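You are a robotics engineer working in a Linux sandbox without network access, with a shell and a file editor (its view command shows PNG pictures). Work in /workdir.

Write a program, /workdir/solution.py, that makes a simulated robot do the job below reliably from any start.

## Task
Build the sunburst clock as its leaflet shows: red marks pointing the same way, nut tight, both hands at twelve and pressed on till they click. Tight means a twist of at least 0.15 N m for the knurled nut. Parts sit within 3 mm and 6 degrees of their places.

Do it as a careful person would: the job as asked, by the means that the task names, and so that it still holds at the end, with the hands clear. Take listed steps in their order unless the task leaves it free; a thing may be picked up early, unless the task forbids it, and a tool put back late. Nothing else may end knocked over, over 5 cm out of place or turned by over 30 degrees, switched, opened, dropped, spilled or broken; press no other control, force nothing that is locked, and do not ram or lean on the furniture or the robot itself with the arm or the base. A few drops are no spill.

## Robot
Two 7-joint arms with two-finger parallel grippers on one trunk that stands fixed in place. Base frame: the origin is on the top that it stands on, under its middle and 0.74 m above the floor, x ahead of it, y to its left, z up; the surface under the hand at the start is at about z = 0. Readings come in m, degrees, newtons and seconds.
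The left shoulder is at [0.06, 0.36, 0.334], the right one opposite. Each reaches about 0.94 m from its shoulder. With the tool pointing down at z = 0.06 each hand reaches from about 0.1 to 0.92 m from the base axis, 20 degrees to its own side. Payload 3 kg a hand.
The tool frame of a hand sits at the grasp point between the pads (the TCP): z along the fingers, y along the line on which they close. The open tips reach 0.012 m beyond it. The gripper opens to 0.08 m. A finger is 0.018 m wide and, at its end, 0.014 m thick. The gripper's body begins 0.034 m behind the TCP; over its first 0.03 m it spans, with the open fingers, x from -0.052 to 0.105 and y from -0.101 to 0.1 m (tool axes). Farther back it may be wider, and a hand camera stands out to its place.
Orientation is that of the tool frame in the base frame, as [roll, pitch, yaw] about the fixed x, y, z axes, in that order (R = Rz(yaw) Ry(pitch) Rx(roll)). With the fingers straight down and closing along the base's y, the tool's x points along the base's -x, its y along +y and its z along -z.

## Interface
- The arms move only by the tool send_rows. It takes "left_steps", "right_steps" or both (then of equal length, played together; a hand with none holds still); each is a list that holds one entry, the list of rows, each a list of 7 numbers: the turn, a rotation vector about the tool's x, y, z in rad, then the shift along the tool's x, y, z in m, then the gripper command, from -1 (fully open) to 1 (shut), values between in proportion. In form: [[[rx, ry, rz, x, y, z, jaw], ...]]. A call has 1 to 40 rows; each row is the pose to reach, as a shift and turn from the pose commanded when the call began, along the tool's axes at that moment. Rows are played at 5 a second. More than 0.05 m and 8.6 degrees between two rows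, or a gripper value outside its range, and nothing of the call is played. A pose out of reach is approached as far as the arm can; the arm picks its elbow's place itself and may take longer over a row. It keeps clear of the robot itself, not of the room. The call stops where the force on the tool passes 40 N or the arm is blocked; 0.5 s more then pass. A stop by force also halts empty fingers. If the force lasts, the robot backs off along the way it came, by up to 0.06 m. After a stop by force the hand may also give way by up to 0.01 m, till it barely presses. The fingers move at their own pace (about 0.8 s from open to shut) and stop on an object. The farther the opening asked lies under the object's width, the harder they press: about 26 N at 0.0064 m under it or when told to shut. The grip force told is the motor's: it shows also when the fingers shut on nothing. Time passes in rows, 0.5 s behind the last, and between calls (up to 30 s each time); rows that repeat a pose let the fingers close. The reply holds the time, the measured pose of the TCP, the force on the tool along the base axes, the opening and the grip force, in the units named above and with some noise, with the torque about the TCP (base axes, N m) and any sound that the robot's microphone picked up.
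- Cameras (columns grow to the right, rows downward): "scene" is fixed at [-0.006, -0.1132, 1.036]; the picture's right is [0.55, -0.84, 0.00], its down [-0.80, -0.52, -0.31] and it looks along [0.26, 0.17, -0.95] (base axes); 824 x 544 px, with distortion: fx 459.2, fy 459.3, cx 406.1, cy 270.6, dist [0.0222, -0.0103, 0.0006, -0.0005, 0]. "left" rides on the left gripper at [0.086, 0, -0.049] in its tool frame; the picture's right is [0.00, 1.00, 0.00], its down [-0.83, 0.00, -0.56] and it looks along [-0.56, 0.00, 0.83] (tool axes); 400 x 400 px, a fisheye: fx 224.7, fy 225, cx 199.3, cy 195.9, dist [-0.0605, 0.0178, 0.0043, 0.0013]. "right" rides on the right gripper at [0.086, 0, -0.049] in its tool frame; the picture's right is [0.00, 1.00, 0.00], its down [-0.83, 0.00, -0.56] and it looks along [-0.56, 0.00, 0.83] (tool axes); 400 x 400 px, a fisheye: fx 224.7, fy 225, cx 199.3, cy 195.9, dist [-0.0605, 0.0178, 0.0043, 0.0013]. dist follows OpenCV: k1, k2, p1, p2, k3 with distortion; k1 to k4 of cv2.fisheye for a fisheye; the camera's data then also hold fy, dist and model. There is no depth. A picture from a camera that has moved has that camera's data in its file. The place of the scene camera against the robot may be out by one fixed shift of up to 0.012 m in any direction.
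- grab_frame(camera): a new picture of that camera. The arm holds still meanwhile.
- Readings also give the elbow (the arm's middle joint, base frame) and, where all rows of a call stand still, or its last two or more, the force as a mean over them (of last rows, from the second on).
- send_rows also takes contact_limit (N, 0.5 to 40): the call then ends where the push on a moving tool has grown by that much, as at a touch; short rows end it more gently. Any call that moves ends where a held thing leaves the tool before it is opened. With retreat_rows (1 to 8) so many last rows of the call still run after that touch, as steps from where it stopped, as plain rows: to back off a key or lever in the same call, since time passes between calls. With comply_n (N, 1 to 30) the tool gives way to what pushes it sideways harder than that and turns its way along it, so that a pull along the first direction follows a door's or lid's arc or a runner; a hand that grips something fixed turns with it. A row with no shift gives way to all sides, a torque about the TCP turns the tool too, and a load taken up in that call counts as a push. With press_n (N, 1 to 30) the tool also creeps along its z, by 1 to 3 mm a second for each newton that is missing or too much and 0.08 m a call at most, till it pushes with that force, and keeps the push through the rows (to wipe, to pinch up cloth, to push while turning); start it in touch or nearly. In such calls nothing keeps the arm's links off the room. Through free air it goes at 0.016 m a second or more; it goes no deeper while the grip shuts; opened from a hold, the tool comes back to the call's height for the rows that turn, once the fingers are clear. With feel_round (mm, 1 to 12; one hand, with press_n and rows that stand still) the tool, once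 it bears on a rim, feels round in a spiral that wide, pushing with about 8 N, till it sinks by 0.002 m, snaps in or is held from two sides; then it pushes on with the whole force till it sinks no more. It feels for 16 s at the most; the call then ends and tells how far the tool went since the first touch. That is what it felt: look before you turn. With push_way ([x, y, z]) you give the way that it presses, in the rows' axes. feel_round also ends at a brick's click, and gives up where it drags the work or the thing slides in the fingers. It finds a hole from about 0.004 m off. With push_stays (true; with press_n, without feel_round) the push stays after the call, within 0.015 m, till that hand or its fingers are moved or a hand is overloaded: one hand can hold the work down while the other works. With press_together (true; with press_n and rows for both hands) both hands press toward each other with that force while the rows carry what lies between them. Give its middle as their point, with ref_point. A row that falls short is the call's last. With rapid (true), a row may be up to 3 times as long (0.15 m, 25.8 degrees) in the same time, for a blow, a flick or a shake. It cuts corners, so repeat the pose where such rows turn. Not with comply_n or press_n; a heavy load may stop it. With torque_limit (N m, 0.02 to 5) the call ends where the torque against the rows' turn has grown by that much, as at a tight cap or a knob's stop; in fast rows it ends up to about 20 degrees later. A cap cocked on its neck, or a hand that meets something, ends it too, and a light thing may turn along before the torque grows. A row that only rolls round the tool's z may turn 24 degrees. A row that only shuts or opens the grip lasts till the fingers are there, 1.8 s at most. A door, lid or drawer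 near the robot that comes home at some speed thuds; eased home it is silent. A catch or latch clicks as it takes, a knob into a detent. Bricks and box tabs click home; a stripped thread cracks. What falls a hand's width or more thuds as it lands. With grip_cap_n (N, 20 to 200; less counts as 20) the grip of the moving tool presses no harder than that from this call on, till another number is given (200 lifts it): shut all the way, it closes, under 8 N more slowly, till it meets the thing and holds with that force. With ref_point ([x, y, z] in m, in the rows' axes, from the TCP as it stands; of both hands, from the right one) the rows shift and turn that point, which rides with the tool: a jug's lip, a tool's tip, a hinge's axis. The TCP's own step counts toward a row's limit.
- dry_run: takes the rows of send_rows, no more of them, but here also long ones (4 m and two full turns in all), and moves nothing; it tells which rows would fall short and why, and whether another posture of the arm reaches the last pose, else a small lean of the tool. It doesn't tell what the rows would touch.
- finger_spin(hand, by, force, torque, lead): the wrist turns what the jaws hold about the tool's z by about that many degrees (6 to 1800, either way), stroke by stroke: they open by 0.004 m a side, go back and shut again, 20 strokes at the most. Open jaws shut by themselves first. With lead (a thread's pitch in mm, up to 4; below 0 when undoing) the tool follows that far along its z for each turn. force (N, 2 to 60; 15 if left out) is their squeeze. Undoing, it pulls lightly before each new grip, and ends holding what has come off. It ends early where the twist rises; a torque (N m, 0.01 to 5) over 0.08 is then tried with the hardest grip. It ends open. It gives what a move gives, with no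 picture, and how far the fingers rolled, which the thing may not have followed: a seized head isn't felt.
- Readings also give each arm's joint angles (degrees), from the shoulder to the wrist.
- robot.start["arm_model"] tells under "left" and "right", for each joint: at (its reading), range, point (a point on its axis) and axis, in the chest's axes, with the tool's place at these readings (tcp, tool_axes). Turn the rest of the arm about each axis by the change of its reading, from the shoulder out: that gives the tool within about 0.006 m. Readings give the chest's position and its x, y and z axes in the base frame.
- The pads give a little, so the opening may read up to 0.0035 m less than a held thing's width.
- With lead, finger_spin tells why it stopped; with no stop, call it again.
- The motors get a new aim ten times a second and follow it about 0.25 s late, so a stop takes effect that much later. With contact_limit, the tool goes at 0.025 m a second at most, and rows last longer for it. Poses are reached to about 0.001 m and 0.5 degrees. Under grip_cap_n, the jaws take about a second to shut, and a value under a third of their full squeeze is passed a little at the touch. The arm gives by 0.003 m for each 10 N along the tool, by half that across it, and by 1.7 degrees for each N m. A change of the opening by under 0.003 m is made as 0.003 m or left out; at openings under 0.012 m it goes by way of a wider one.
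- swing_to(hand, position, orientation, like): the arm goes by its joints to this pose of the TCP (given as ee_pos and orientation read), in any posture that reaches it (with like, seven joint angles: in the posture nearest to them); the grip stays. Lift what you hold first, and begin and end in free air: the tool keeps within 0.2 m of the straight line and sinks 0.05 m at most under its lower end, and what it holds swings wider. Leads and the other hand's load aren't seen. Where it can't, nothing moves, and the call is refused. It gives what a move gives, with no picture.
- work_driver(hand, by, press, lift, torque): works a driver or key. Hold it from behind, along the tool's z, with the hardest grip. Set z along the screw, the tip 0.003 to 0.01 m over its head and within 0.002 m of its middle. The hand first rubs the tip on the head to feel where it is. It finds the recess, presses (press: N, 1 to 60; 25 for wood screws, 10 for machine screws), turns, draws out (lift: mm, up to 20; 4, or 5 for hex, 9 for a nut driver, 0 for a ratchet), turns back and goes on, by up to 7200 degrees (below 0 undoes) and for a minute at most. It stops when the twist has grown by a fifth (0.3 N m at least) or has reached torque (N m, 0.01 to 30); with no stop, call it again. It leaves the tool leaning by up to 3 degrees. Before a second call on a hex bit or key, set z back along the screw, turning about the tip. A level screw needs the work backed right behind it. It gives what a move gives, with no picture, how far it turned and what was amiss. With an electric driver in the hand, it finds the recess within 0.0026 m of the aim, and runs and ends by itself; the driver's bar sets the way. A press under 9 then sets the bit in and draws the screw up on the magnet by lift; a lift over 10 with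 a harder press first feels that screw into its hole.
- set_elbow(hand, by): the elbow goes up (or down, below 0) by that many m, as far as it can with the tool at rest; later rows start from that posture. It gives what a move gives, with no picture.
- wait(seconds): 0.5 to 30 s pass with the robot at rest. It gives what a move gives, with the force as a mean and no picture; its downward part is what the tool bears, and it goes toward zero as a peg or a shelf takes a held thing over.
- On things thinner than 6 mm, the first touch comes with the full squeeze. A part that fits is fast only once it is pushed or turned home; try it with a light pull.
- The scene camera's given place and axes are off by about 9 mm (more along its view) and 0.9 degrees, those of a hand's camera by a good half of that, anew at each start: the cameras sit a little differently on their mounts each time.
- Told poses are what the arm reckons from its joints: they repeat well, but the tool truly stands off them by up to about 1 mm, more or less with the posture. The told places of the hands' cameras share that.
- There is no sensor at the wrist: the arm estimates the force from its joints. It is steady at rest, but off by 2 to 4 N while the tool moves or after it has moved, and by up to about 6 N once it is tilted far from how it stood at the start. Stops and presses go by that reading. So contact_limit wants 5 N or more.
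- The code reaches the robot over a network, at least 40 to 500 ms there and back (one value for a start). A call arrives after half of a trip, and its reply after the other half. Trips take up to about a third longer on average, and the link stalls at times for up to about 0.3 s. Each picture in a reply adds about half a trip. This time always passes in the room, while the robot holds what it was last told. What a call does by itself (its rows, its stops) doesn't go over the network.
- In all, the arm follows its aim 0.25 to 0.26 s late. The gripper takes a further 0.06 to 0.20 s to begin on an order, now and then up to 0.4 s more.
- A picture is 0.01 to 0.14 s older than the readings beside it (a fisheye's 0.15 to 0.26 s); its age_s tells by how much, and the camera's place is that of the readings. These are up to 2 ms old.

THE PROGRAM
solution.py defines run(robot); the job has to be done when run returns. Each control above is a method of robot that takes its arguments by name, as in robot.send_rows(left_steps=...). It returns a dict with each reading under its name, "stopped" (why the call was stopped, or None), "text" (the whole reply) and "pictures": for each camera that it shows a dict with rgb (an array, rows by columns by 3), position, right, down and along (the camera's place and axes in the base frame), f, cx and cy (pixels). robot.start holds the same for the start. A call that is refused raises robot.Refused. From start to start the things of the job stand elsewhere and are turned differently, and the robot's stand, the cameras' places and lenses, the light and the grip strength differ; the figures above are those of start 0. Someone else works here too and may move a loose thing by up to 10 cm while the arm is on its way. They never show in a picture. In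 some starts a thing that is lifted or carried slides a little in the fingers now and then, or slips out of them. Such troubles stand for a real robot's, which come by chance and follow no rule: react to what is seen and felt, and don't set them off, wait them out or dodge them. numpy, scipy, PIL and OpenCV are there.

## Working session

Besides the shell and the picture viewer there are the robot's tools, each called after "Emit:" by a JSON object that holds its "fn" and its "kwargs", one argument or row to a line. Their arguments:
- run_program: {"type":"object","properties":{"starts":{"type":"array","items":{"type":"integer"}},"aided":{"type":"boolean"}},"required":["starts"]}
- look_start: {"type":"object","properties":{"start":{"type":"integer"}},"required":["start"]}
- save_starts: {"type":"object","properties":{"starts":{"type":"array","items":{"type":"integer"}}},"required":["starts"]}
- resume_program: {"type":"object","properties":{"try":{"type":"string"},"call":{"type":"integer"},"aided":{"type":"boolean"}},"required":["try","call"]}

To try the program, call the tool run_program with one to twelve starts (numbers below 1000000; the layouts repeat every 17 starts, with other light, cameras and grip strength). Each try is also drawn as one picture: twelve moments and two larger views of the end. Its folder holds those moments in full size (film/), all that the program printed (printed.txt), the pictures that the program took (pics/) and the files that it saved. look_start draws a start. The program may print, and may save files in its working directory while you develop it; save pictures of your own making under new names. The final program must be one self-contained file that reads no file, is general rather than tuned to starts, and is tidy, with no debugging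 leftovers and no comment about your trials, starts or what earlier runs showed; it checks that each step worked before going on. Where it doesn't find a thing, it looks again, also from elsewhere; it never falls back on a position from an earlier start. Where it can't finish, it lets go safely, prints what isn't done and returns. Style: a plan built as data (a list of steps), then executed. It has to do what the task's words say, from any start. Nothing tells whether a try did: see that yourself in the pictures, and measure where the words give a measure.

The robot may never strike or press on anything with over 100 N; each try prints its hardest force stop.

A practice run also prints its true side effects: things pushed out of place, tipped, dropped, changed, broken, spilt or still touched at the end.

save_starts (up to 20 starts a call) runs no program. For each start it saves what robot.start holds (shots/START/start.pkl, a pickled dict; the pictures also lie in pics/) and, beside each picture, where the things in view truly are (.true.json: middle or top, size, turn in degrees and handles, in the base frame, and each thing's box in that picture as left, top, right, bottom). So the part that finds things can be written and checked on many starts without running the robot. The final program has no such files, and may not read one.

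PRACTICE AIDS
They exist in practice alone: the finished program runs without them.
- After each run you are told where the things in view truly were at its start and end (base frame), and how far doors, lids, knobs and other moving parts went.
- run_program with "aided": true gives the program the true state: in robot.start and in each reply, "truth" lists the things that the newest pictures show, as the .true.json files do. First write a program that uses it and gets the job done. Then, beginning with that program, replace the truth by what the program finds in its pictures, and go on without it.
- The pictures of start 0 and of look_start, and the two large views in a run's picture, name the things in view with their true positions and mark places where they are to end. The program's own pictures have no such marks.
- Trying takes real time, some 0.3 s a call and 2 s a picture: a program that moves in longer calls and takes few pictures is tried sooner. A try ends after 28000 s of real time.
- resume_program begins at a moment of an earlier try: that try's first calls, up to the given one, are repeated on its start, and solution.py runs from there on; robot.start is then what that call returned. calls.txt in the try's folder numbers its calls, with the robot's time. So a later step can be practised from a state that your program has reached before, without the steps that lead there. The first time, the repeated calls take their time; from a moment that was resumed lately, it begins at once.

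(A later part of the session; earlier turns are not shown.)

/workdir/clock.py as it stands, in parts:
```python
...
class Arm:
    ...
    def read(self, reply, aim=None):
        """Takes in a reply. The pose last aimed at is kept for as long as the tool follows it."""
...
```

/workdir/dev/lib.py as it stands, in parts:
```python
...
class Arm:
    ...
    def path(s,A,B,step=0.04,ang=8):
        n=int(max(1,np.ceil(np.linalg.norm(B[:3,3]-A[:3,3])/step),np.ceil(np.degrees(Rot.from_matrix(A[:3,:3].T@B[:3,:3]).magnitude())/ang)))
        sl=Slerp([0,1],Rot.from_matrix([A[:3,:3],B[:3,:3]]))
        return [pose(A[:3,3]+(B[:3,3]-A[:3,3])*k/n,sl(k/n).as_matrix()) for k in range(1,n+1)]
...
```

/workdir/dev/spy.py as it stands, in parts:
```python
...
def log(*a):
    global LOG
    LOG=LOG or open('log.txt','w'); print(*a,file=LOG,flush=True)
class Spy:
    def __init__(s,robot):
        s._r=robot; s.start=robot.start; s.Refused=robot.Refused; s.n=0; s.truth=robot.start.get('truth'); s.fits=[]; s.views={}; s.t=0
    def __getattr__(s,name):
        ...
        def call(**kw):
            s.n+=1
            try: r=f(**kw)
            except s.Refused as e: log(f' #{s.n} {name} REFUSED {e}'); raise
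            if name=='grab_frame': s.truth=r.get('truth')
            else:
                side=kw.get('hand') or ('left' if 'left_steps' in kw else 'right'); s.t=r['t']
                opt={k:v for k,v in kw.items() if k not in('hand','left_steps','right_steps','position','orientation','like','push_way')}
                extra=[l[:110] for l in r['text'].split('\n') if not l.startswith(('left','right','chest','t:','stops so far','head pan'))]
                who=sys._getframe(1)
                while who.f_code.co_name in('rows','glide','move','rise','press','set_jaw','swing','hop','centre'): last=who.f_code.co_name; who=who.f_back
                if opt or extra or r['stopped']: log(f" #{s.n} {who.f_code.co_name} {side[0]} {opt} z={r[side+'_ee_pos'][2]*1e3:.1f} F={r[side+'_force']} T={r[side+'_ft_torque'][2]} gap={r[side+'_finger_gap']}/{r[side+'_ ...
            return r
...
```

```bash
cd /workdir; ls runs/053_start22 runs/053_start22/film; cat dev/hops.py | head -50
```

```text
runs/053_start22:
calls.txt
film
film.png
fits.pkl
log.txt
pics
printed.txt
solution.py
state0.pkl
state1.pkl
state2.pkl
state3.pkl
state4.pkl
state5.pkl

runs/053_start22/film:
00_0s.png
01_26s.png
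02_50s.png
03_113s.png
04_144s.png
05_180s.png
06_230s.png
07_285s.png
08_353s.png
09_485s.png
10_613s.png
11_767s.png
import sys,pickle; sys.path[:0]=['/workdir','/workdir/dev']
import clock as C, numpy as np
from scipy.spatial.transform import Rotation as R, Slerp
np.set_printoptions(precision=0,suppress=True,linewidth=220)
data=[d for d in pickle.load(open(sys.argv[1],'rb')) if d[4]]
A=np.array; home=A([21.,8,-40,163,-157,-12,-60])
data+=[(home,home+[0,0,0,0,0,45,0],None,True,1),(home,A([16.,-9,-22,159,-115,11,-44]),None,False,1),(home,A([20.,-3,-6,158,-106,-3,-82]),None,True,1),(home,home+[0,-3,0,0,60,0,0],None,True,1)]
ang=lambda u,v: np.degrees(np.arccos(np.clip((u*v).sum(-1),-1,1)))
rows=[]
for a,p,got,ok,loaded in data:
    Q=np.linspace(a,p,30); F=C.link_frames('right',Q); W=F[:,8]; g=W[:,2,:3]
    tilt=A([180-C.lean(w) for w in W])
    f={}
    def add(n,v):
        f[n+'.min']=v.min(); f[n+'.max']=v.max(); f[n+'.end']=v[-1]; f[n+'.start']=v[0]; f[n+'.dip']=min(v[0],v[-1])-v.min(); f[n+'.hump']=v.max()-max(v[0],v[-1]); f[n+'.d']=v[-1]-v[0]; f[n+'.ad']=abs(v[-1]-v[0]); f[n+'.ptp']=np.ptp(v)
    add('tilt',tilt)
    for j in range(7): add(f'q{j+1}',Q[:,j])
    for j in range(3): add('xyz'[j],W[:,j,3]*1e3); add('g'+'xyz'[j],np.degrees(np.arcsin(g[:,j])))
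    cs=C.ball_centres(F,C.ARM)
    for l in range(6): add(f'link{l}',(np.linalg.norm(cs[:,C.ARM[:,0]==l]-W[:,None,:3,3],axis=2)-C.ARM[C.ARM[:,0]==l,4]).min(1)*1e3)
    f['len']=np.linalg.norm(W[-1,:3,3]-W[0,:3,3])*1e3
    f['g']=ang(g[0],g[-1]); f['zaxis']=ang(W[-1,:3,2],W[0,:3,2]); f['tot']=C.angle_of(C.inv(W[0])@W[-1])
    rows.append((ok,f))
y=A([r[0] for r in rows]); res=[]
for k in rows[0][1]:
    v=A([f[k] for _,f in rows]); best=min((min(((v>t)!=y).sum(),((v<t)!=y).sum()),t) for t in v+1e-6); res.append((best[0],k,round(best[1],2)))
print((~y).sum(),len(y)); print(sorted(res)[:12])
for (ok,f),d in list(zip(rows,data))[:70]: print('ok ' if ok else 'REF',d[0],d[1]-d[0],'tilt %.0f>%.0f dip %.1f hump %.1f g %.0f z %.0f'%tuple(f[k] for k in('tilt.start','tilt.end','tilt.dip','tilt.hump','g','zaxis')))
print('-----')
for d in pickle.load(open(sys.argv[1],'rb')):
    if not d[4]: print(d[2]-d[1],end=' ')
print()
keys=list(rows[0][1]); X=A([[f[k] for k in keys] for _,f in rows])
B=[];N=[]
for j,k in enumerate(keys):
    for t in np.unique(np.quantile(X[:,j],np.linspace(.02,.98,40))):
        B+=[X[:,j]>t,X[:,j]<=t]; N+=[f'{k}>{t:.1f}',f'{k}<={t:.1f}']
B=A(B,np.float32); ref=(~y).astype(np.float32)
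tp=(B*ref)@B.T; al=B@B.T; err=(al-tp)+(ref.sum()-tp)
for i in np.argsort(err,axis=None)[:20:2]: a,b=divmod(i,len(B)); print('AND',err[a,b],N[a],N[b])
ok=1-ref; tp=(B*ok)@B.T; err=(al-tp)+(ok.sum()-tp)
for i in np.argsort(err,axis=None)[:10:2]: a,b=divmod(i,len(B)); print('ok if',err[a,b],N[a],N[b])
```

```bash
cd /workdir; python - <<'E'
p='dev/spy.py'; s=open(p).read()
s=s.replace("""            except s.Refused as e: log(f' #{s.n} {name} REFUSED {e}'); raise
""","""            except s.Refused as e: log(f' #{s.n} {name} REFUSED {e}',kw.get('hand'),'to',np.round(kw.get('like',[0]),1).tolist(),'from',s.last.get('right_joint angles'),s.last.get('left_joint angles')); raise
            if 'left_joint angles' in r: s.last=r
""").replace("s.views={}; s.t=0","s.views={}; s.t=0; s.last=robot.start")
open(p,'w').write(s)
E
grep -n '^== 6' runs/053_start22/log.txt; sed -n 318,330p runs/053_start22/calls.txt
cat > solution.py <<'E'
import sys; sys.path[:0]=['/workdir','/workdir/dev']; import spy
def run(robot): spy.run(robot,'/workdir/runs/053_start22/state5.pkl',6,6)
E
```

```text
233:== 6 short teal ray at 10 call 331 t=479.0 real=558
318 467.7 s send_rows
319 467.8 s grab_frame
320 470.6 s send_rows
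321 471.5 s send_rows
322 471.6 s grab_frame
323 472.6 s send_rows
324 475.3 s send_rows
325 476.7 s send_rows
326 478.1 s send_rows
327 479.0 s send_rows
328 479.1 s grab_frame
329 482.1 s swing_to
330 484.8 s swing_to
```

Emit:
{"fn": "resume_program", "kwargs": {
  "try": "053_start22",
  "call": 328
}}

```text
start 22: the program ran to its end; ended at 666 s after 126 calls; force stops 0; side effects: none; picture: runs/056_start22/film.png
truly, at the start (base frame, m): clock back middle [0.304, 0.062, 0.028], turned -107.0 degrees; long brown ray middle [0.205, 0.352, 0.014], turned 80.0 degrees; long brown ray middle [0.298, 0.339, 0.014], turned 82.0 degrees; long brown ray middle [0.39, 0.326, 0.014], turned 84.0 degrees; short teal ray middle [0.249, 0.332, 0.014], turned 80.0 degrees; short teal ray middle [0.342, 0.319, 0.014], turned 82.0 degrees; short teal ray middle [0.435, 0.306, 0.014], turned 84.0 degrees; clock dial middle [0.444, -0.258, 0.007], turned -133.0 degrees; knurled nut middle [0.312, -0.175, 0.005], turned -1.0 degrees; short hour hand middle [0.307, -0.236, 0.005], turned 68.0 degrees; long minute hand middle [0.235, -0.258, 0.005], turned -110.0 degrees; clock leaflet middle [0.66, 0.082, 0.133], turned -91.0 degrees; ray rest middle [0.317, 0.328, 0.005], turned -98.0 degrees; star middle [0.29, 0.5, 0.035], turned -90.0 degrees; yellow peg light middle [0.309, 0.547, 0.025], turned -150.0 degrees; medium tree tier middle [0.445, 0.635, 0.031], turned -108.0 degrees
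truly, at the end (base frame, m): clock back middle [0.375, 0.083, 0.028], turned -108.0 degrees; long brown ray middle [0.326, 0.195, 0.019], turned 95.0 degrees; long brown ray middle [0.296, 0.023, 0.022], turned -138.0 degrees; long brown ray middle [0.454, 0.057, 0.022], turned -18.0 degrees; short teal ray middle [0.231, 0.438, 0.011], turned 88.0 degrees; short teal ray middle [0.289, 0.111, 0.022], turned 162.0 degrees; short teal ray middle [0.382, 0.008, 0.022], turned -77.0 degrees; clock dial middle [0.444, -0.258, 0.007], turned -133.0 degrees; knurled nut middle [0.312, -0.175, 0.005], turned -1.0 degrees; short hour hand middle [0.307, -0.236, 0.005], turned 68.0 degrees; long minute hand middle [0.235, -0.258, 0.005], turned -110.0 degrees; red peg light middle [0.271, 0.619, 0.025], turned 130.0 degrees; yellow peg light middle [0.309, 0.583, 0.025], turned 170.0 degrees; yellow peg light middle [0.309, 0.547, 0.025], turned -150.0 degrees; medium tree tier middle [0.445, 0.635, 0.031], turned -108.0 degrees; red peg light middle [0.271, 0.547, 0.025], turned -150.0 degrees
short teal ray at 10: the right arm found no free way
short teal ray at 10: the left arm found no free way
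short teal ray at 10: the fingers did not close well on the short teal ray
short teal ray at 10: the short teal ray slipped out of the fingers
short teal ray at 10: the short teal ray is out of reach
short teal ray at 10: the short teal ray is out of reach
short teal ray at 10: the short teal ray is out of reach
short teal ray at 10: the short teal ray is out of reach
GAVE UP at short teal ray at 10
```

```bash
cd /workdir; cut -c1-260 runs/056_start22/log.txt | head -120; cat runs/053_start22/printed.txt
```

```text
== 6 short teal ray at 10 call 0 t=0 real=0
choice None
choice ('right', 'cost 11.7 drawback 5.3 yaw 168 tilt 0 x 22 open 31 parked 45.0', array([ 58.,  57.,  24.,  73., -25.,  56.,  19.]), array([249.92, 340.28,   9.57]))
 #8 swing_to REFUSED it found no way there; nothing moved right to [58.1, 56.7, 24.3, 72.6, -24.6, 55.7, 18.7] from [31.0, 35.4, 18.8, 85.4, -18.9, 63.4, 13.8] [44.7, -21.2, -94.2, 112.0, -21.4, 62.5, -139.1]
 #10 swing_to REFUSED it found no way there; nothing moved right to [58.1, 56.7, 24.3, 72.6, -24.6, 55.7, 18.7] from [44.2, 46.0, 22.1, 79.2, -22.5, 60.0, 16.9] [44.9, -21.3, -94.4, 111.9, -21.4, 62.6, -139.1]
 #12 swing_to REFUSED it found no way there; nothing moved right to [58.1, 56.7, 24.3, 72.6, -24.6, 55.7, 18.7] from [51.0, 51.5, 23.5, 75.6, -23.7, 58.4, 18.0] [45.0, -21.3, -94.4, 111.9, -21.5, 62.6, -139.0]
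 #14 swing_to REFUSED it found no way there; nothing moved right to [58.1, 56.7, 24.3, 72.6, -24.6, 55.7, 18.7] from [54.5, 54.0, 23.9, 74.5, -24.5, 56.9, 18.7] [45.0, -21.3, -94.3, 111.9, -21.5, 62.6, -139.0]
 #16 swing_to REFUSED it found no way there; nothing moved right to [58.1, 56.7, 24.3, 72.6, -24.6, 55.7, 18.7] from [64.3, 52.9, 13.4, 70.8, -23.9, 44.8, 15.9] [44.9, -21.3, -94.3, 111.9, -21.5, 62.6, -139.0]
 #18 swing_to REFUSED it found no way there; nothing moved right to [58.1, 56.7, 24.3, 72.6, -24.6, 55.7, 18.7] from [61.1, 54.7, 18.9, 72.1, -24.5, 49.8, 17.3] [44.9, -21.3, -94.3, 111.9, -21.5, 62.6, -139.0]
 #20 swing_to REFUSED it found no way there; nothing moved right to [58.1, 56.7, 24.3, 72.6, -24.6, 55.7, 18.7] from [60.7, 55.2, 19.9, 72.7, -22.8, 52.1, 17.0] [44.9, -21.3, -94.3, 111.9, -21.5, 62.6, -139.0]
 #22 swing_to REFUSED it found no way there; nothing moved right to [58.1, 56.7, 24.3, 72.6, -24.6, 55.7, 18.7] from [60.6, 55.5, 20.3, 72.9, -21.9, 53.5, 17.2] [44.9, -21.3, -94.3, 111.9, -21.5, 62.6, -139.0]
 #24 swing_to REFUSED it found no way there; nothing moved right to [58.1, 56.7, 24.3, 72.6, -24.6, 55.7, 18.7] from [50.6, 53.3, 15.9, 71.6, -18.9, 59.2, 15.2] [45.0, -21.4, -94.4, 111.9, -21.6, 62.6, -139.0]
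 #26 swing_to REFUSED it found no way there; nothing moved right to [58.1, 56.7, 24.3, 72.6, -24.6, 55.7, 18.7] from [56.0, 54.5, 17.8, 72.5, -20.0, 56.8, 16.4] [45.0, -21.4, -94.4, 111.8, -21.6, 62.6, -139.0]
 #28 swing_to REFUSED it found no way there; nothing moved right to [58.1, 56.7, 24.3, 72.6, -24.6, 55.7, 18.7] from [58.6, 55.3, 18.9, 72.4, -20.2, 56.2, 16.7] [45.0, -21.4, -94.4, 111.8, -21.6, 62.6, -139.0]
 #30 swing_to REFUSED it found no way there; nothing moved right to [58.1, 56.7, 24.3, 72.6, -24.6, 55.7, 18.7] from [59.8, 55.5, 19.4, 72.7, -20.4, 55.5, 16.9] [45.0, -21.4, -94.4, 111.8, -21.6, 62.6, -138.9]
 #32 swing_to REFUSED it found no way there; nothing moved right to [58.1, 56.7, 24.3, 72.6, -24.6, 55.7, 18.7] from [47.0, 51.0, 26.2, 78.1, -23.2, 49.7, 29.7] [45.0, -21.4, -94.4, 111.8, -21.6, 62.6, -139.0]
 #34 swing_to REFUSED it found no way there; nothing moved right to [58.1, 56.7, 24.3, 72.6, -24.6, 55.7, 18.7] from [51.5, 54.2, 26.7, 75.6, -25.6, 52.8, 25.0] [45.0, -21.4, -94.4, 111.8, -21.6, 62.6, -139.0]
 #36 swing_to REFUSED it found no way there; nothing moved right to [58.1, 56.7, 24.3, 72.6, -24.6, 55.7, 18.7] from [54.0, 56.0, 26.9, 73.8, -26.7, 54.8, 22.5] [45.1, -21.5, -94.4, 111.8, -21.7, 62.6, -138.9]
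 #38 swing_to REFUSED it found no way there; nothing moved right to [58.1, 56.7, 24.3, 72.6, -24.6, 55.7, 18.7] from [55.0, 56.8, 27.1, 73.1, -27.0, 55.5, 21.3] [45.0, -21.5, -94.4, 111.8, -21.7, 62.6, -138.9]
choice None
choice ('right', 'cost 13.6 drawback 10.9 yaw 12 tilt 30 x -41 open 30 parked -50.0', array([  47.,   39.,   22.,  120.,  -29.,   -3., -181.]), array([249.92, 340.28,   9.57]))
 #40 swing_to REFUSED it found no way there; nothing moved left to [-50.0, -25.0, 0.0, 130.0, 0.0, 75.0, -139.1] from [55.0, 56.8, 27.1, 73.1, -27.0, 55.5, 21.3] [-2.4, -23.2, -47.3, 121.0, -11.0, 68.7, -138.8]
 #41 swing_to REFUSED it found no way there; nothing moved left to [-26.2, -24.1, -23.6, 125.5, -5.5, 71.8, -139.0] from [55.0, 56.8, 27.1, 73.1, -27.0, 55.5, 21.3] [-2.4, -23.2, -47.3, 121.0, -11.0, 68.7, -138.8]
 #42 swing_to REFUSED it found no way there; nothing moved left to [-14.3, -23.6, -35.5, 123.2, -8.2, 70.3, -138.9] from [55.0, 56.8, 27.1, 73.1, -27.0, 55.5, 21.3] [-2.4, -23.2, -47.3, 121.0, -11.0, 68.7, -138.8]
 #44 swing_to REFUSED it found no way there; nothing moved left to [-14.3, -23.6, -35.5, 123.2, -8.2, 70.3, -138.9] from [55.0, 56.7, 27.1, 73.4, -27.0, 55.4, 21.5] [-8.1, -23.7, -41.6, 122.4, -9.6, 69.2, -138.7]
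 #45 swing_to REFUSED it found no way there; nothing moved left to [-28.0, -24.8, -15.7, 126.7, -7.4, 73.8, -123.3] from [55.0, 56.7, 27.1, 73.4, -27.0, 55.4, 21.5] [-8.1, -23.7, -41.6, 122.4, -9.6, 69.2, -138.7]
 #46 swing_to REFUSED it found no way there; nothing moved left to [-18.1, -24.2, -28.6, 124.6, -8.5, 71.5, -131.0] from [55.0, 56.7, 27.1, 73.4, -27.0, 55.4, 21.5] [-8.1, -23.7, -41.6, 122.4, -9.6, 69.2, -138.7]
 #48 swing_to REFUSED it found no way there; nothing moved left to [-18.1, -24.2, -28.6, 124.6, -8.5, 71.5, -131.0] from [55.0, 56.7, 27.1, 73.4, -27.0, 55.4, 21.4] [-12.4, -24.0, -35.6, 123.4, -9.4, 70.6, -134.3]
 #49 swing_to REFUSED it found no way there; nothing moved left to [-15.2, -24.1, -32.1, 124.0, -8.9, 71.1, -132.6] from [55.0, 56.7, 27.1, 73.4, -27.0, 55.4, 21.4] [-12.4, -24.0, -35.6, 123.4, -9.4, 70.6, -134.3]
 #50 swing_to REFUSED it found no way there; nothing moved left to [-23.6, -26.8, -27.9, 123.7, -4.5, 61.6, -139.3] from [55.0, 56.7, 27.1, 73.4, -27.0, 55.4, 21.4] [-12.4, -24.0, -35.6, 123.4, -9.4, 70.6, -134.3]
 #51 swing_to REFUSED it found no way there; nothing moved left to [-18.0, -25.4, -31.8, 123.6, -7.0, 66.1, -136.8] from [55.0, 56.7, 27.1, 73.4, -27.0, 55.4, 21.4] [-12.4, -24.0, -35.6, 123.4, -9.4, 70.6, -134.3]
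 #52 swing_to REFUSED it found no way there; nothing moved left to [-15.2, -24.7, -33.7, 123.5, -8.2, 68.4, -135.6] from [55.0, 56.7, 27.1, 73.4, -27.0, 55.4, 21.4] [-12.4, -24.0, -35.6, 123.4, -9.4, 70.6, -134.3]
 #53 swing_to REFUSED it found no way there; nothing moved left to [-13.8, -24.3, -34.6, 123.4, -8.8, 69.5, -134.9] from [55.0, 56.7, 27.1, 73.4, -27.0, 55.4, 21.4] [-12.4, -24.0, -35.6, 123.4, -9.4, 70.6, -134.3]
 #54 swing_to REFUSED it found no way there; nothing moved left to [-20.1, -26.7, -15.0, 131.1, -4.2, 69.2, -147.9] from [55.0, 56.7, 27.1, 73.4, -27.0, 55.4, 21.4] [-12.4, -24.0, -35.6, 123.4, -9.4, 70.6, -134.3]
 #55 swing_to REFUSED it found no way there; nothing moved left to [-16.3, -25.3, -25.3, 127.2, -6.8, 69.9, -141.1] from [55.0, 56.7, 27.1, 73.4, -27.0, 55.4, 21.4] [-12.4, -24.0, -35.6, 123.4, -9.4, 70.6, -134.3]
 #56 swing_to REFUSED it found no way there; nothing moved left to [-14.3, -24.7, -30.4, 125.3, -8.1, 70.2, -137.7] from [55.0, 56.7, 27.1, 73.4, -27.0, 55.4, 21.4] [-12.4, -24.0, -35.6, 123.4, -9.4, 70.6, -134.3]
 #58 swing_to REFUSED it found no way there; nothing moved left to [-14.3, -24.7, -30.4, 125.3, -8.1, 70.2, -137.7] from [55.0, 56.7, 27.1, 73.4, -27.0, 55.4, 21.4] [-11.5, -25.0, -34.5, 124.4, -9.8, 70.4, -135.2]
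choice None
choice ('left', 'cost 14.3 drawback 11.5 yaw 12 tilt 45 x -26 open 34 parked -50.0', array([ 29.,   1.,  19., 165., -34.,  56., -10.]), array([249.92, 340.28,   9.57]))
   fit#66 recognise short teal ray q=0.96 n=76 d=[ 0.27  0.89 -0.67 -0.01 -0.07  0.07] at=[249.1 340.7   8.9]
   fit#66 recognise short teal ray q=0.96 n=76 d=[ 0.54 -0.59 -0.67 -0.01 -0.07 -0.11] at=[249.1  340.7    8.89]
   fit#66 recognise short teal ray q=0.32 n=76 d=[ 0.44 -0.32 -0.3   0.   -0.08  1.31] at=[246.53 324.9    9.26]
 #67 approach l {'contact_limit': 8.0} z=41.9 F=[-0.8, -0.8, -0.3] T=0.0 gap=0.0353/0.1 
   fit#69 approach short teal ray q=1.00 n=76 d=[-0.64 -0.    0.41  0.02  0.1   0.2 ] at=[248.99 340.07   9.3 ]
 #70 close_on l {'contact_limit': 7.0} z=25.8 F=[0.3, -1.5, -0.5] T=0.1 gap=0.0353/0.0 
 #71 close_on l {'contact_limit': 6.0} z=24.9 F=[0.7, -1.9, 2.4] T=0.13 gap=0.0353/0.2 ['stopped in row 6 (left hand): the force on the tool changed by as much as was asked; the commanded pose now li']
   fit#83 candidates short teal ray q=0.97 n=152 d=[-0.52  0.6   0.27  0.01  0.08 -1.04] at=[236.57 389.4    0.27]
   fit#83 candidates short teal ray q=0.82 n=152 d=[ 0.4  -0.2  -1.08 -0.01  0.06 -1.12] at=[237.06 388.52   8.92]
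   fit#83 candidates short teal ray q=0.58 n=152 d=[ 2.55 -0.04 -0.68 -0.    0.    0.25] at=[236.3  388.53  17.32]
   fit#83 refit_propped short teal ray q=0.98 n=152 d=[ -0.6   -0.39 -16.68   1.3    6.83  -1.26] at=[236.85 388.06   3.64]
   fit#83 refit_propped short teal ray q=0.98 n=152 d=[  1.7   -0.39 -16.54   1.33  -0.99  -1.14] at=[236.85 388.04   3.7 ]
   fit#83 refit_propped short teal ray q=0.98 n=152 d=[  4.35  -0.42 -14.82   1.19 -11.99  -1.07] at=[236.99 387.71   4.91]
   fit#83 refit_propped short teal ray q=0.98 n=152 d=[ -0.65   1.75 -16.4    8.22   6.98  -0.62] at=[237.02 388.06   3.84]
   fit#83 refit_propped short teal ray q=0.99 n=152 d=[ -0.39   5.39 -16.51  19.64   6.32  -0.01] at=[236.97 388.32   2.97]
   fit#83 refit_propped short teal ray q=0.98 n=152 d=[ -2.88  -0.37 -16.7    1.32  14.49  -1.34] at=[236.81 388.12   3.39]
   fit#83 refit_propped short teal ray q=0.99 n=152 d=[ -6.27  -0.29 -16.12   1.9   25.85  -1.65] at=[236.68 388.25   3.03]
   fit#83 refit_propped short teal ray q=0.98 n=152 d=[ -0.6   -2.01 -16.35  -1.31   6.65  -2.08] at=[236.21 387.87   3.85]
   fit#83 refit_propped short teal ray q=0.98 n=152 d=[ -0.7   -4.88 -15.15 -10.8    6.7   -3.02] at=[235.93 387.68   4.41]
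choice ('left', 'cost 12.9 drawback 8.4 yaw -0 tilt 45 x -41 open 26 parked -50.0', array([ 21.,  -3.,  11., 170., -34.,  49., -12.]), array([236.97, 388.32,   2.97]))
   fit#87 recognise short teal ray q=0.96 n=76 d=[ 0.69 -0.3   0.49  0.   -0.02  0.11] at=[237.06 389.11   3.38]
   fit#87 recognise short teal ray q=0.93 n=76 d=[-0.2   0.12  0.32 -0.    0.1   0.43] at=[236.91 389.6    3.29]
   fit#87 recognise short teal ray q=0.24 n=76 d=[ 1.72  0.03 -0.2  -0.01 -0.06  0.22] at=[241.97 371.67   2.77]
 #88 approach l {'contact_limit': 8.0} z=40.3 F=[-1.1, -2.2, -1.3] T=-0.15 gap=0.0259/0.1 
   fit#90 approach short teal ray q=0.86 n=76 d=[-1.03 -0.01  0.76 -0.    0.1   0.05] at=[237.32 388.21   4.25]
 #91 close_on l {'contact_limit': 7.0} z=25.9 F=[0.7, -2.0, -1.4] T=0.03 gap=0.0259/0.1 
 #92 close_on l {'contact_limit': 6.0} z=24.9 F=[0.6, -1.1, -1.2] T=0.05 gap=0.0259/0.1 ['stopped in row 5 (left hand): the force on the tool changed by as much as was asked; the commanded pose now li']
   fit#96 recognise short teal ray q=0.19 n=63 d=[ 3.07  0.17 -0.15  0.   -0.01  0.52] at=[235.44 390.75   3.77]
   fit#96 recognise short teal ray q=0.75 n=71 d=[ 0.57  0.52  2.46 -0.04 -0.04  0.19] at=[231.3  407.79   6.71]
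   fit#96 recognise short teal ray q=0.18 n=76 d=[ 2.96  0.71  0.19  0.   -0.03 -0.6 ] at=[236.44 389.73   4.44]
 #97 lift l {} z=42.7 F=[-1.3, -2.1, -1.7] T=-0.07 gap=0.0/28.1 ['stopped in row 2 (left hand): the held thing left the tool; the commanded pose is now the measured one']
   fit#106 candidates short teal ray q=0.93 n=152 d=[ 0.3   1.08 -0.6   0.12  0.17 -0.83] at=[229.82 449.77  -0.6 ]
   fit#106 candidates short teal ray q=0.55 n=20 d=[ 1.3  -1.73  0.    0.   -0.   -1.89] at=[372.26 387.5    0.  ]
   fit#106 candidates short teal ray q=0.57 n=152 d=[ 2.03  0.66 -0.57  0.11  0.1   0.58] at=[230.31 447.48   9.43]
   fit#106 candidates short teal ray q=0.55 n=21 d=[-0.67 -3.5   0.03  0.   -0.   -2.16] at=[366.71 386.49  10.03]
   fit#106 candidates short teal ray q=0.51 n=152 d=[ 1.91 -0.7  -0.54  0.05  0.08 -2.24] at=[233.67 445.31  17.46]
   fit#106 candidates short teal ray q=0.50 n=24 d=[ 0.06 -1.9   0.01  0.   -0.   -2.12] at=[363.48 385.23  18.01]
   fit#106 refit_propped short teal ray q=0.99 n=152 d=[  0.     1.25 -10.26   9.79   5.8   -0.89] at=[229.06 447.52   2.17]
   fit#106 refit_propped short teal ray q=1.00 n=152 d=[ 0.67  0.63 -9.1   5.24 -1.45 -0.33] at=[229.66 446.89   3.33]
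   fit#106 refit_propped short teal ray q=0.99 n=152 d=[  2.83   1.19  -9.04  10.25 -13.55   0.92] at=[229.11 447.08   2.97]
   fit#106 refit_propped short teal ray q=1.00 n=152 d=[-0.54  1.91 -9.04 13.08  6.48 -0.26] at=[229.66 446.96   3.21]
   fit#106 refit_propped short teal ray q=0.99 n=152 d=[ 0.24  4.83 -9.68 28.9   5.69  0.1 ] at=[229.09 447.76   1.69]
   fit#106 refit_propped short teal ray q=0.99 n=152 d=[ -1.33   1.29 -10.42   9.75  13.63  -1.58] at=[229.03 447.66   1.93]
   fit#106 refit_propped short teal ray q=1.00 n=152 d=[-3.5   0.91 -9.77  6.03 25.72 -1.89] at=[229.41 447.56   2.06]
   fit#106 refit_propped short teal ray q=0.99 n=152 d=[-0.19 -0.14 -9.96  2.31  5.96 -1.31] at=[229.06 447.33   2.55]
   fit#106 refit_propped short teal ray q=1.00 n=152 d=[ -0.05  -2.61  -9.83 -13.36   5.68  -1.82] at=[229.4  447.45   2.3 ]
   fit#106 refit_propped short teal ray q=0.99 n=152 d=[  1.53   4.71 -17.7    9.97   6.42   1.92] at=[229.09 447.22   2.76]
   fit#106 refit_propped short teal ray q=0.99 n=152 d=[  3.73   4.7  -16.98  10.18  -1.27   2.65] at=[229.09 447.02   3.12]
   fit#106 refit_propped short teal ray q=0.99 n=152 d=[  6.75   4.62 -15.46   9.96 -12.9    3.71] at=[229.14 446.73   3.63]
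   fit#106 refit_propped short teal ray q=0.99 n=152 d=[  1.63   7.17 -17.06  17.76   6.16   2.38] at=[229.09 447.31   2.57]
   fit#106 refit_propped short teal ray q=0.99 n=152 d=[  1.77  10.65 -15.5   29.22   5.79   3.01] at=[229.12 447.45   2.26]
   fit#106 refit_propped short teal ray q=1.00 n=152 d=[ -1.06   4.16 -17.31   5.42  14.48   1.72] at=[229.63 447.     3.17]
   fit#106 refit_propped short teal ray q=0.99 n=152 d=[ -4.5    4.78 -17.86   9.99  25.89   0.2 ] at=[229.05 447.57   2.14]
   fit#106 refit_propped short teal ray q=0.99 n=152 d=[  1.4    2.22 -17.95   2.29   6.71   1.45] at=[229.09 447.08   2.99]
   fit#106 refit_propped short teal ray q=0.99 n=152 d=[  1.2   -1.4  -17.57  -8.98   7.02   0.68] at=[229.08 446.88   3.47]
choice None
   fit#112 candidates short teal ray q=0.85 n=152 d=[ 0.34 -0.86  0.67  0.    0.14  0.37] at=[230.54 445.19   0.67]
   fit#112 candidates short teal ray q=0.89 n=152 d=[-0.63 -1.31 -0.72 -0.01 -0.04  0.01] at=[230.95 446.21   9.28]
   fit#112 candidates short teal ray q=0.56 n=152 d=[ 1.07 -0.8  -0.87 -0.01 -0.15  0.9 ] at=[230.51 447.93  17.13]
   fit#112 refit_propped short teal ray q=0.97 n=152 d=[ -2.23  -0.38 -14.19   0.79   4.01  -0.69] at=[230.83 445.69   5.94]
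   fit#112 refit_propped short teal ray q=0.99 n=152 d=[ -0.33   1.3  -15.35  11.88  -1.63  -0.39] at=[229.14 445.51   4.97]
   fit#112 refit_propped short teal ray q=0.99 n=152 d=[  2.92   0.24 -15.17   2.62 -14.27  -0.14] at=[230.2  445.5    4.88]
   fit#112 refit_propped short teal ray q=1.00 n=152 d=[ -2.44   0.59 -15.02  -1.45   5.58   0.3 ] at=[231.95 445.45   5.18]
   fit#112 refit_propped short teal ray q=0.99 n=152 d=[ -2.32   3.1  -14.02   7.73   4.86   0.86] at=[232.32 445.56   5.9 ]
   fit#112 refit_propped short teal ray q=0.99 n=152 d=[ -4.28   0.2  -14.04   2.25  11.72  -0.75] at=[230.25 445.65   5.63]
   fit#112 refit_propped short teal ray q=0.97 n=152 d=[ -6.42   0.08 -11.64   1.67  21.73  -0.99] at=[230.38 445.88   7.  ]
   fit#112 refit_propped short teal ray q=0.99 n=152 d=[ -2.4   -0.64 -14.89   4.87   5.62  -1.6 ] at=[229.01 445.57   5.29]
   fit#112 refit_propped short teal ray q=0.99 n=152 d=[ -2.42  -4.88 -14.41 -16.43   4.84  -1.52] at=[230.11 445.52   4.92]
choice None
   fit#118 candidates short teal ray q=0.84 n=152 d=[ 0.26 -0.65  0.6   0.    0.12  0.18] at=[230.61 445.68   0.6 ]
   fit#118 candidates short teal ray q=0.88 n=152 d=[-1.3  -1.14 -0.66 -0.01 -0.05 -0.03] at=[231.03 446.11   9.34]
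   fit#118 candidates short teal ray q=0.57 n=152 d=[-0.02 -0.91 -0.99 -0.02 -0.16  0.54] at=[230.86 447.39  17.01]
   fit#118 refit_propped short teal ray q=0.98 n=152 d=[ -1.92  -0.89 -14.86  -6.96   5.9    0.12] at=[231.69 445.44   5.15]
   fit#118 refit_propped short teal ray q=0.97 n=152 d=[  0.14   1.43 -14.79  10.85  -1.77  -0.1 ] at=[229.37 445.52   5.35]
   fit#118 refit_propped short teal ray q=0.96 n=152 d=[  3.23   1.37 -14.61   9.83 -12.95   0.92] at=[229.43 445.47   5.18]
   fit#118 refit_propped short teal ray q=0.98 n=152 d=[ -1.91   0.77 -14.43  -1.69   5.91   0.69] at=[232.05 445.45   5.61]
   fit#118 refit_propped short teal ray q=0.99 n=152 d=[ -1.95   5.21 -14.02  21.13   5.98   0.82] at=[230.7  445.45   5.06]
   fit#118 refit_propped short teal ray q=0.97 n=152 d=[ -3.94  -0.81 -14.47  -6.3   13.4    0.46] at=[231.61 445.48   5.14]
   fit#118 refit_propped short teal ray q=0.99 n=152 d=[ -6.87   0.39 -13.4    3.27  24.32  -0.94] at=[230.41 445.53   5.07]
   fit#118 refit_propped short teal ray q=0.96 n=152 d=[ -1.9   -0.22 -14.42   5.2    5.89  -1.32] at=[229.01 445.55   5.7 ]
   fit#118 refit_propped short teal ray q=0.97 n=152 d=[ -1.89  -4.37 -14.18 -15.78   5.31  -1.34] at=[230.06 445.53   5.19]
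long brown ray at 8: DROP mode 1
While recovering: the long brown ray slipped out of the fingers
short teal ray at 6: DROP mode 0
While recovering: the short teal ray slipped out of the fingers
short teal ray at 10: the right arm found no free way
short teal ray at 10: the left arm found no free way
short teal ray at 10: DROP mode 1
While recovering: the short teal ray slipped out of the fingers
short teal ray at 10: the left arm did not get there (stopped in row 3 (left hand): the force on the tool changed by as much as was asked; the commanded pose now lies on the row's line, as far along as the tool got)
short teal ray at 10: the left arm did not get there (stopped in row 3 (left hand): the force on the tool changed by as much as was asked; the commanded pose now lies on the row's line, as far along as the tool got)
short teal ray at 10: the left arm did not get there (stopped in row 3 (left hand): the force on the tool changed by as much as was asked; the commanded pose now lies on the row's line, as far along as the tool got)
short teal ray at 10: the left arm did not get there (stopped in row 3 (left hand): the force on the tool changed by as much as was asked; the commanded pose now lies on the row's line, as far along as the tool got)
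short teal ray at 10: the right arm did not get there (stopped in row 3 (right hand): the force on the tool changed by as much as was asked; the commanded pose now lies on the row's line, as far along as the tool got)
GAVE UP at short teal ray at 10
```

View /workdir/runs/056_start22/film.png

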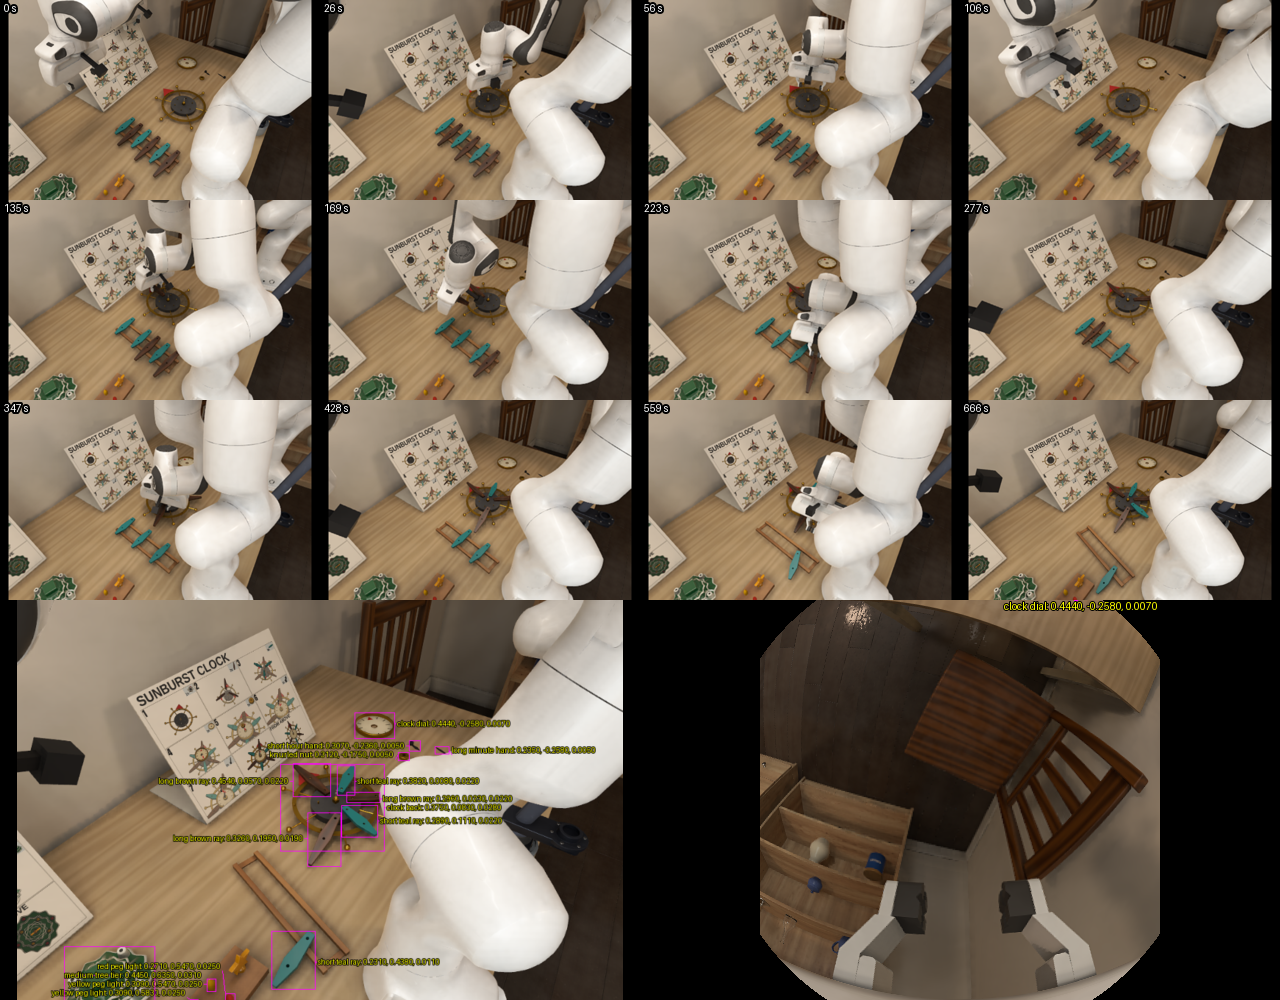

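```bash
cd /workdir; for d in runs/04[89]_* runs/05[01]_*; do s=${d##*start}; echo "== $d layout $((s%17)): $(tr '\n' '|' < $d/printed.txt | cut -c1-200)"; grep -h '^choice (' $d/log.txt | awk '{ if ($6+0>3.4) print }' | cut -c8-200 | sed 's/array//g; s/  */ /g'; done 2>/dev/null | cut -c1-220
```

```text
== runs/048_start18 layout 1: minute hand at twelve: the left arm was stopped (stopped (left hand): the held thing left the tool; the commanded pose is now the measured one)|While recovering: the minute hand slipped out 
('left', 'cost 14.0 drawback 9.9 yaw -168 tilt 20 x -41 open 30 parked -50.0', ([ 19., 16., 13., 155., 146., -30., -6.]), ([246.46, 398. , 10.53]))
('left', 'cost 5.8 drawback 3.5 yaw -40 tilt 20 x 1 open 18 parked -50.0', ([ 62., 28., 22., 136., 2., 1., -34.]), ([ 85.31, -219.83, 0.32]))
== runs/048_start21 layout 4: done 1264 s|
('right', 'cost 12.7 drawback 10.0 yaw 40 tilt 52 x 6 open 49 parked -50.0', ([ 42., 12., 32., 159., 6., 62., 9.]), ([ 46.43, -246.95, -0.33]))
== runs/048_start23 layout 6: long brown ray at 4: the long brown ray moved as the fingers closed|long brown ray at 4: the long brown ray moved as the fingers closed|long brown ray at 4: the long brown ray is not where i
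== runs/048_start28 layout 11: done 1198 s|
('left', 'cost 5.7 drawback 3.5 yaw 160 tilt 20 x -1 open 18 parked -50.0', ([ 50., 35., 27., 123., 0., 12., -50.]), ([ 166.59, -261.26, -0.24]))
== runs/049_start23 layout 6: done 1336 s|
('left', 'cost 9.2 drawback 3.6 yaw -165 tilt 10 x -0 open 23 parked 45.0', ([ 59., 49., 20., 86., -8., 53., -120.]), ([ 204.96, -311.54, -0.83]))
== runs/049_start24 layout 7: done 1587 s|
== runs/049_start26 layout 9: done 1503 s|
== runs/049_start27 layout 10: long brown ray at 8: there is no free spot for the long brown ray|While recovering: there is no free spot for the long brown ray|long brown ray at 8: there is no free spot for the long brow
('right', 'cost 10.2 drawback 5.1 yaw 180 tilt 10 x -43 open 26 parked -50.0', ([ 60., 39., 14., 104., -9., 29., -20.]), ([242.37, 345.98, 9.77]))
('right', 'cost 8.7 drawback 4.9 yaw 180 tilt 10 x -40 open 26 parked -50.0', ([ 61., 40., 13., 103., -8., 29., -20.]), ([242.37, 345.98, 9.77]))
== runs/049_start29 layout 12: done 1876 s|
== runs/049_start32 layout 15: done 1450 s|
('right', 'cost 10.8 drawback 6.5 yaw -0 tilt 15 x -44 open 26 parked -50.0', ([ 50., 34., 25., 120., -25., 16., -183.]), ([193.97, 307.56, 9.17]))
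('right', 'cost 8.1 drawback 5.9 yaw 180 tilt 20 x -41 open 26 parked -50.0', ([ 59., 32., 16., 124., -4., 7., -20.]), ([193.97, 307.56, 9.17]))
== runs/050_start25 layout 8: done 1592 s|
== runs/050_start27 layout 10: long brown ray at 8: the long brown ray does not go down to its place|done 1717 s|
('right', 'cost 10.1 drawback 5.1 yaw 180 tilt 10 x -43 open 26 parked -50.0', ([ 60., 39., 14., 104., -9., 29., -20.]), ([243.23, 345.58, 10.13]))
('right', 'cost 8.6 drawback 4.9 yaw 180 tilt 10 x -40 open 26 parked -50.0', ([ 60., 40., 14., 103., -9., 29., -20.]), ([243.23, 345.58, 10.13]))
== runs/050_start30 layout 13: done 1724 s|
== runs/050_start31 layout 14: long brown ray at 8: the long brown ray slipped out of the fingers|nut on its thread: the nut slipped out of the fingers|done 1895 s|
('right', 'cost 8.6 drawback 5.1 yaw 180 tilt 10 x -43 open 26 parked -50.0', ([ 56., 31., 14., 120., -18., 21., 13.]), ([273.57, 261.81, 11.72]))
('left', 'cost 9.7 drawback 5.1 yaw 180 tilt 10 x -43 open 26 parked -50.0', ([ 23., 15., 33., 152., 142., -27., -17.]), ([269.29, 246.31, 11.45]))
('left', 'cost 8.2 drawback 5.1 yaw 180 tilt 10 x -43 open 26 parked -50.0', ([ 81., 17., -48., 149., 8., 23., 102.]), ([453.32, 207.85, 10.96]))
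== runs/050_start33 layout 16: done 1704 s|
== runs/050_start34 layout 0: done 1761 s|
('left', 'cost 7.4 drawback 4.5 yaw 30 tilt 30 x 1 open 18 parked -50.0', ([ 51., 35., 43., 137., 34., -13., -68.]), ([ 35.31, -229.89, -0.45]))
== runs/050_start35 layout 1: done 1716 s|
('left', 'cost 14.2 drawback 11.5 yaw 12 tilt 45 x -26 open 34 parked -50.0', ([ 12., 1., 19., 165., -33., 56., -10.]), ([244.3 , 396.62, 10.43]))
('left', 'cost 6.1 drawback 3.5 yaw -40 tilt 20 x 1 open 18 parked -50.0', ([ 62., 28., 22., 135., 1., 1., -32.]), ([ 85.26, -222.53, -0.1 ]))
== runs/050_start36 layout 2: done 1631 s|
== runs/050_start37 layout 3: done 1724 s|
== runs/050_start38 layout 4: done 1724 s|
('right', 'cost 12.9 drawback 10.0 yaw 40 tilt 52 x 6 open 49 parked -50.0', ([ 41., 11., 32., 159., 6., 62., 9.]), ([ 46.23, -248.39, 0.15]))
== runs/051_start39 layout 5: long brown ray at 8: the left arm was stopped (stopped (left hand): the held thing left the tool; the commanded pose is now the measured one)|While recovering: the long brown ray slipped out
('left', 'cost 21.1 drawback 18.4 yaw 30 tilt 45 x -41 open 40 parked -50.0', ([ 19., 1., 29., 165., -20., 58., -6.]), ([204.56, 346.88, 10.79]))
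== runs/051_start40 layout 6: long brown ray at 8: the fingers did not close well on the long brown ray|done 1582 s|
('left', 'cost 9.1 drawback 3.6 yaw -165 tilt 10 x -0 open 23 parked 45.0', ([ 59., 49., 20., 86., -8., 53., -120.]), ([ 205.4 , -309.73, 0.2 ]))
== runs/051_start41 layout 7: done 1743 s|
== runs/051_start42 layout 8: done 1398 s|
== runs/051_start43 layout 9: minute hand at twelve: the left arm found no free way|minute hand at twelve: the right arm found no free way|minute hand at twelve: the right arm found no free way|minute hand at twelve: the
('left', 'cost 7.1 drawback 4.1 yaw 75 tilt 0 x 0 open 23 parked -50.0', ([ 7., 5., -6., 164., 3., 11., 62.]), ([411.93, 361.76, -0.08]))
== runs/051_start44 layout 10: done 1587 s|
('right', 'cost 10.2 drawback 5.1 yaw 180 tilt 10 x -43 open 26 parked -50.0', ([ 59., 40., 15., 104., -10., 29., -20.]), ([240.89, 346.25, 10.34]))
('right', 'cost 8.7 drawback 4.9 yaw 180 tilt 10 x -40 open 26 parked -50.0', ([ 60., 40., 14., 103., -9., 29., -20.]), ([240.89, 346.25, 10.34]))
('right', 'cost 9.0 drawback 6.7 yaw -30 tilt 52 x -1 open 18 parked -50.0', ([ 13., 5., -14., 167., -1., 60., -2.]), ([ 193.64, -369.94, -0.11]))
== runs/051_start45 layout 11: short teal ray at 10: the short teal ray is out of reach|done 1477 s|
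('left', 'cost 5.5 drawback 3.5 yaw 160 tilt 20 x -1 open 18 parked -50.0', ([ 53., 36., 25., 119., 1., 13., -48.]), ([ 168.33, -260.36, -0.58]))
== runs/051_start46 layout 12: done 1568 s|
== runs/051_start47 layout 13: done 1442 s|
== runs/051_start48 layout 14: done 1549 s|
```

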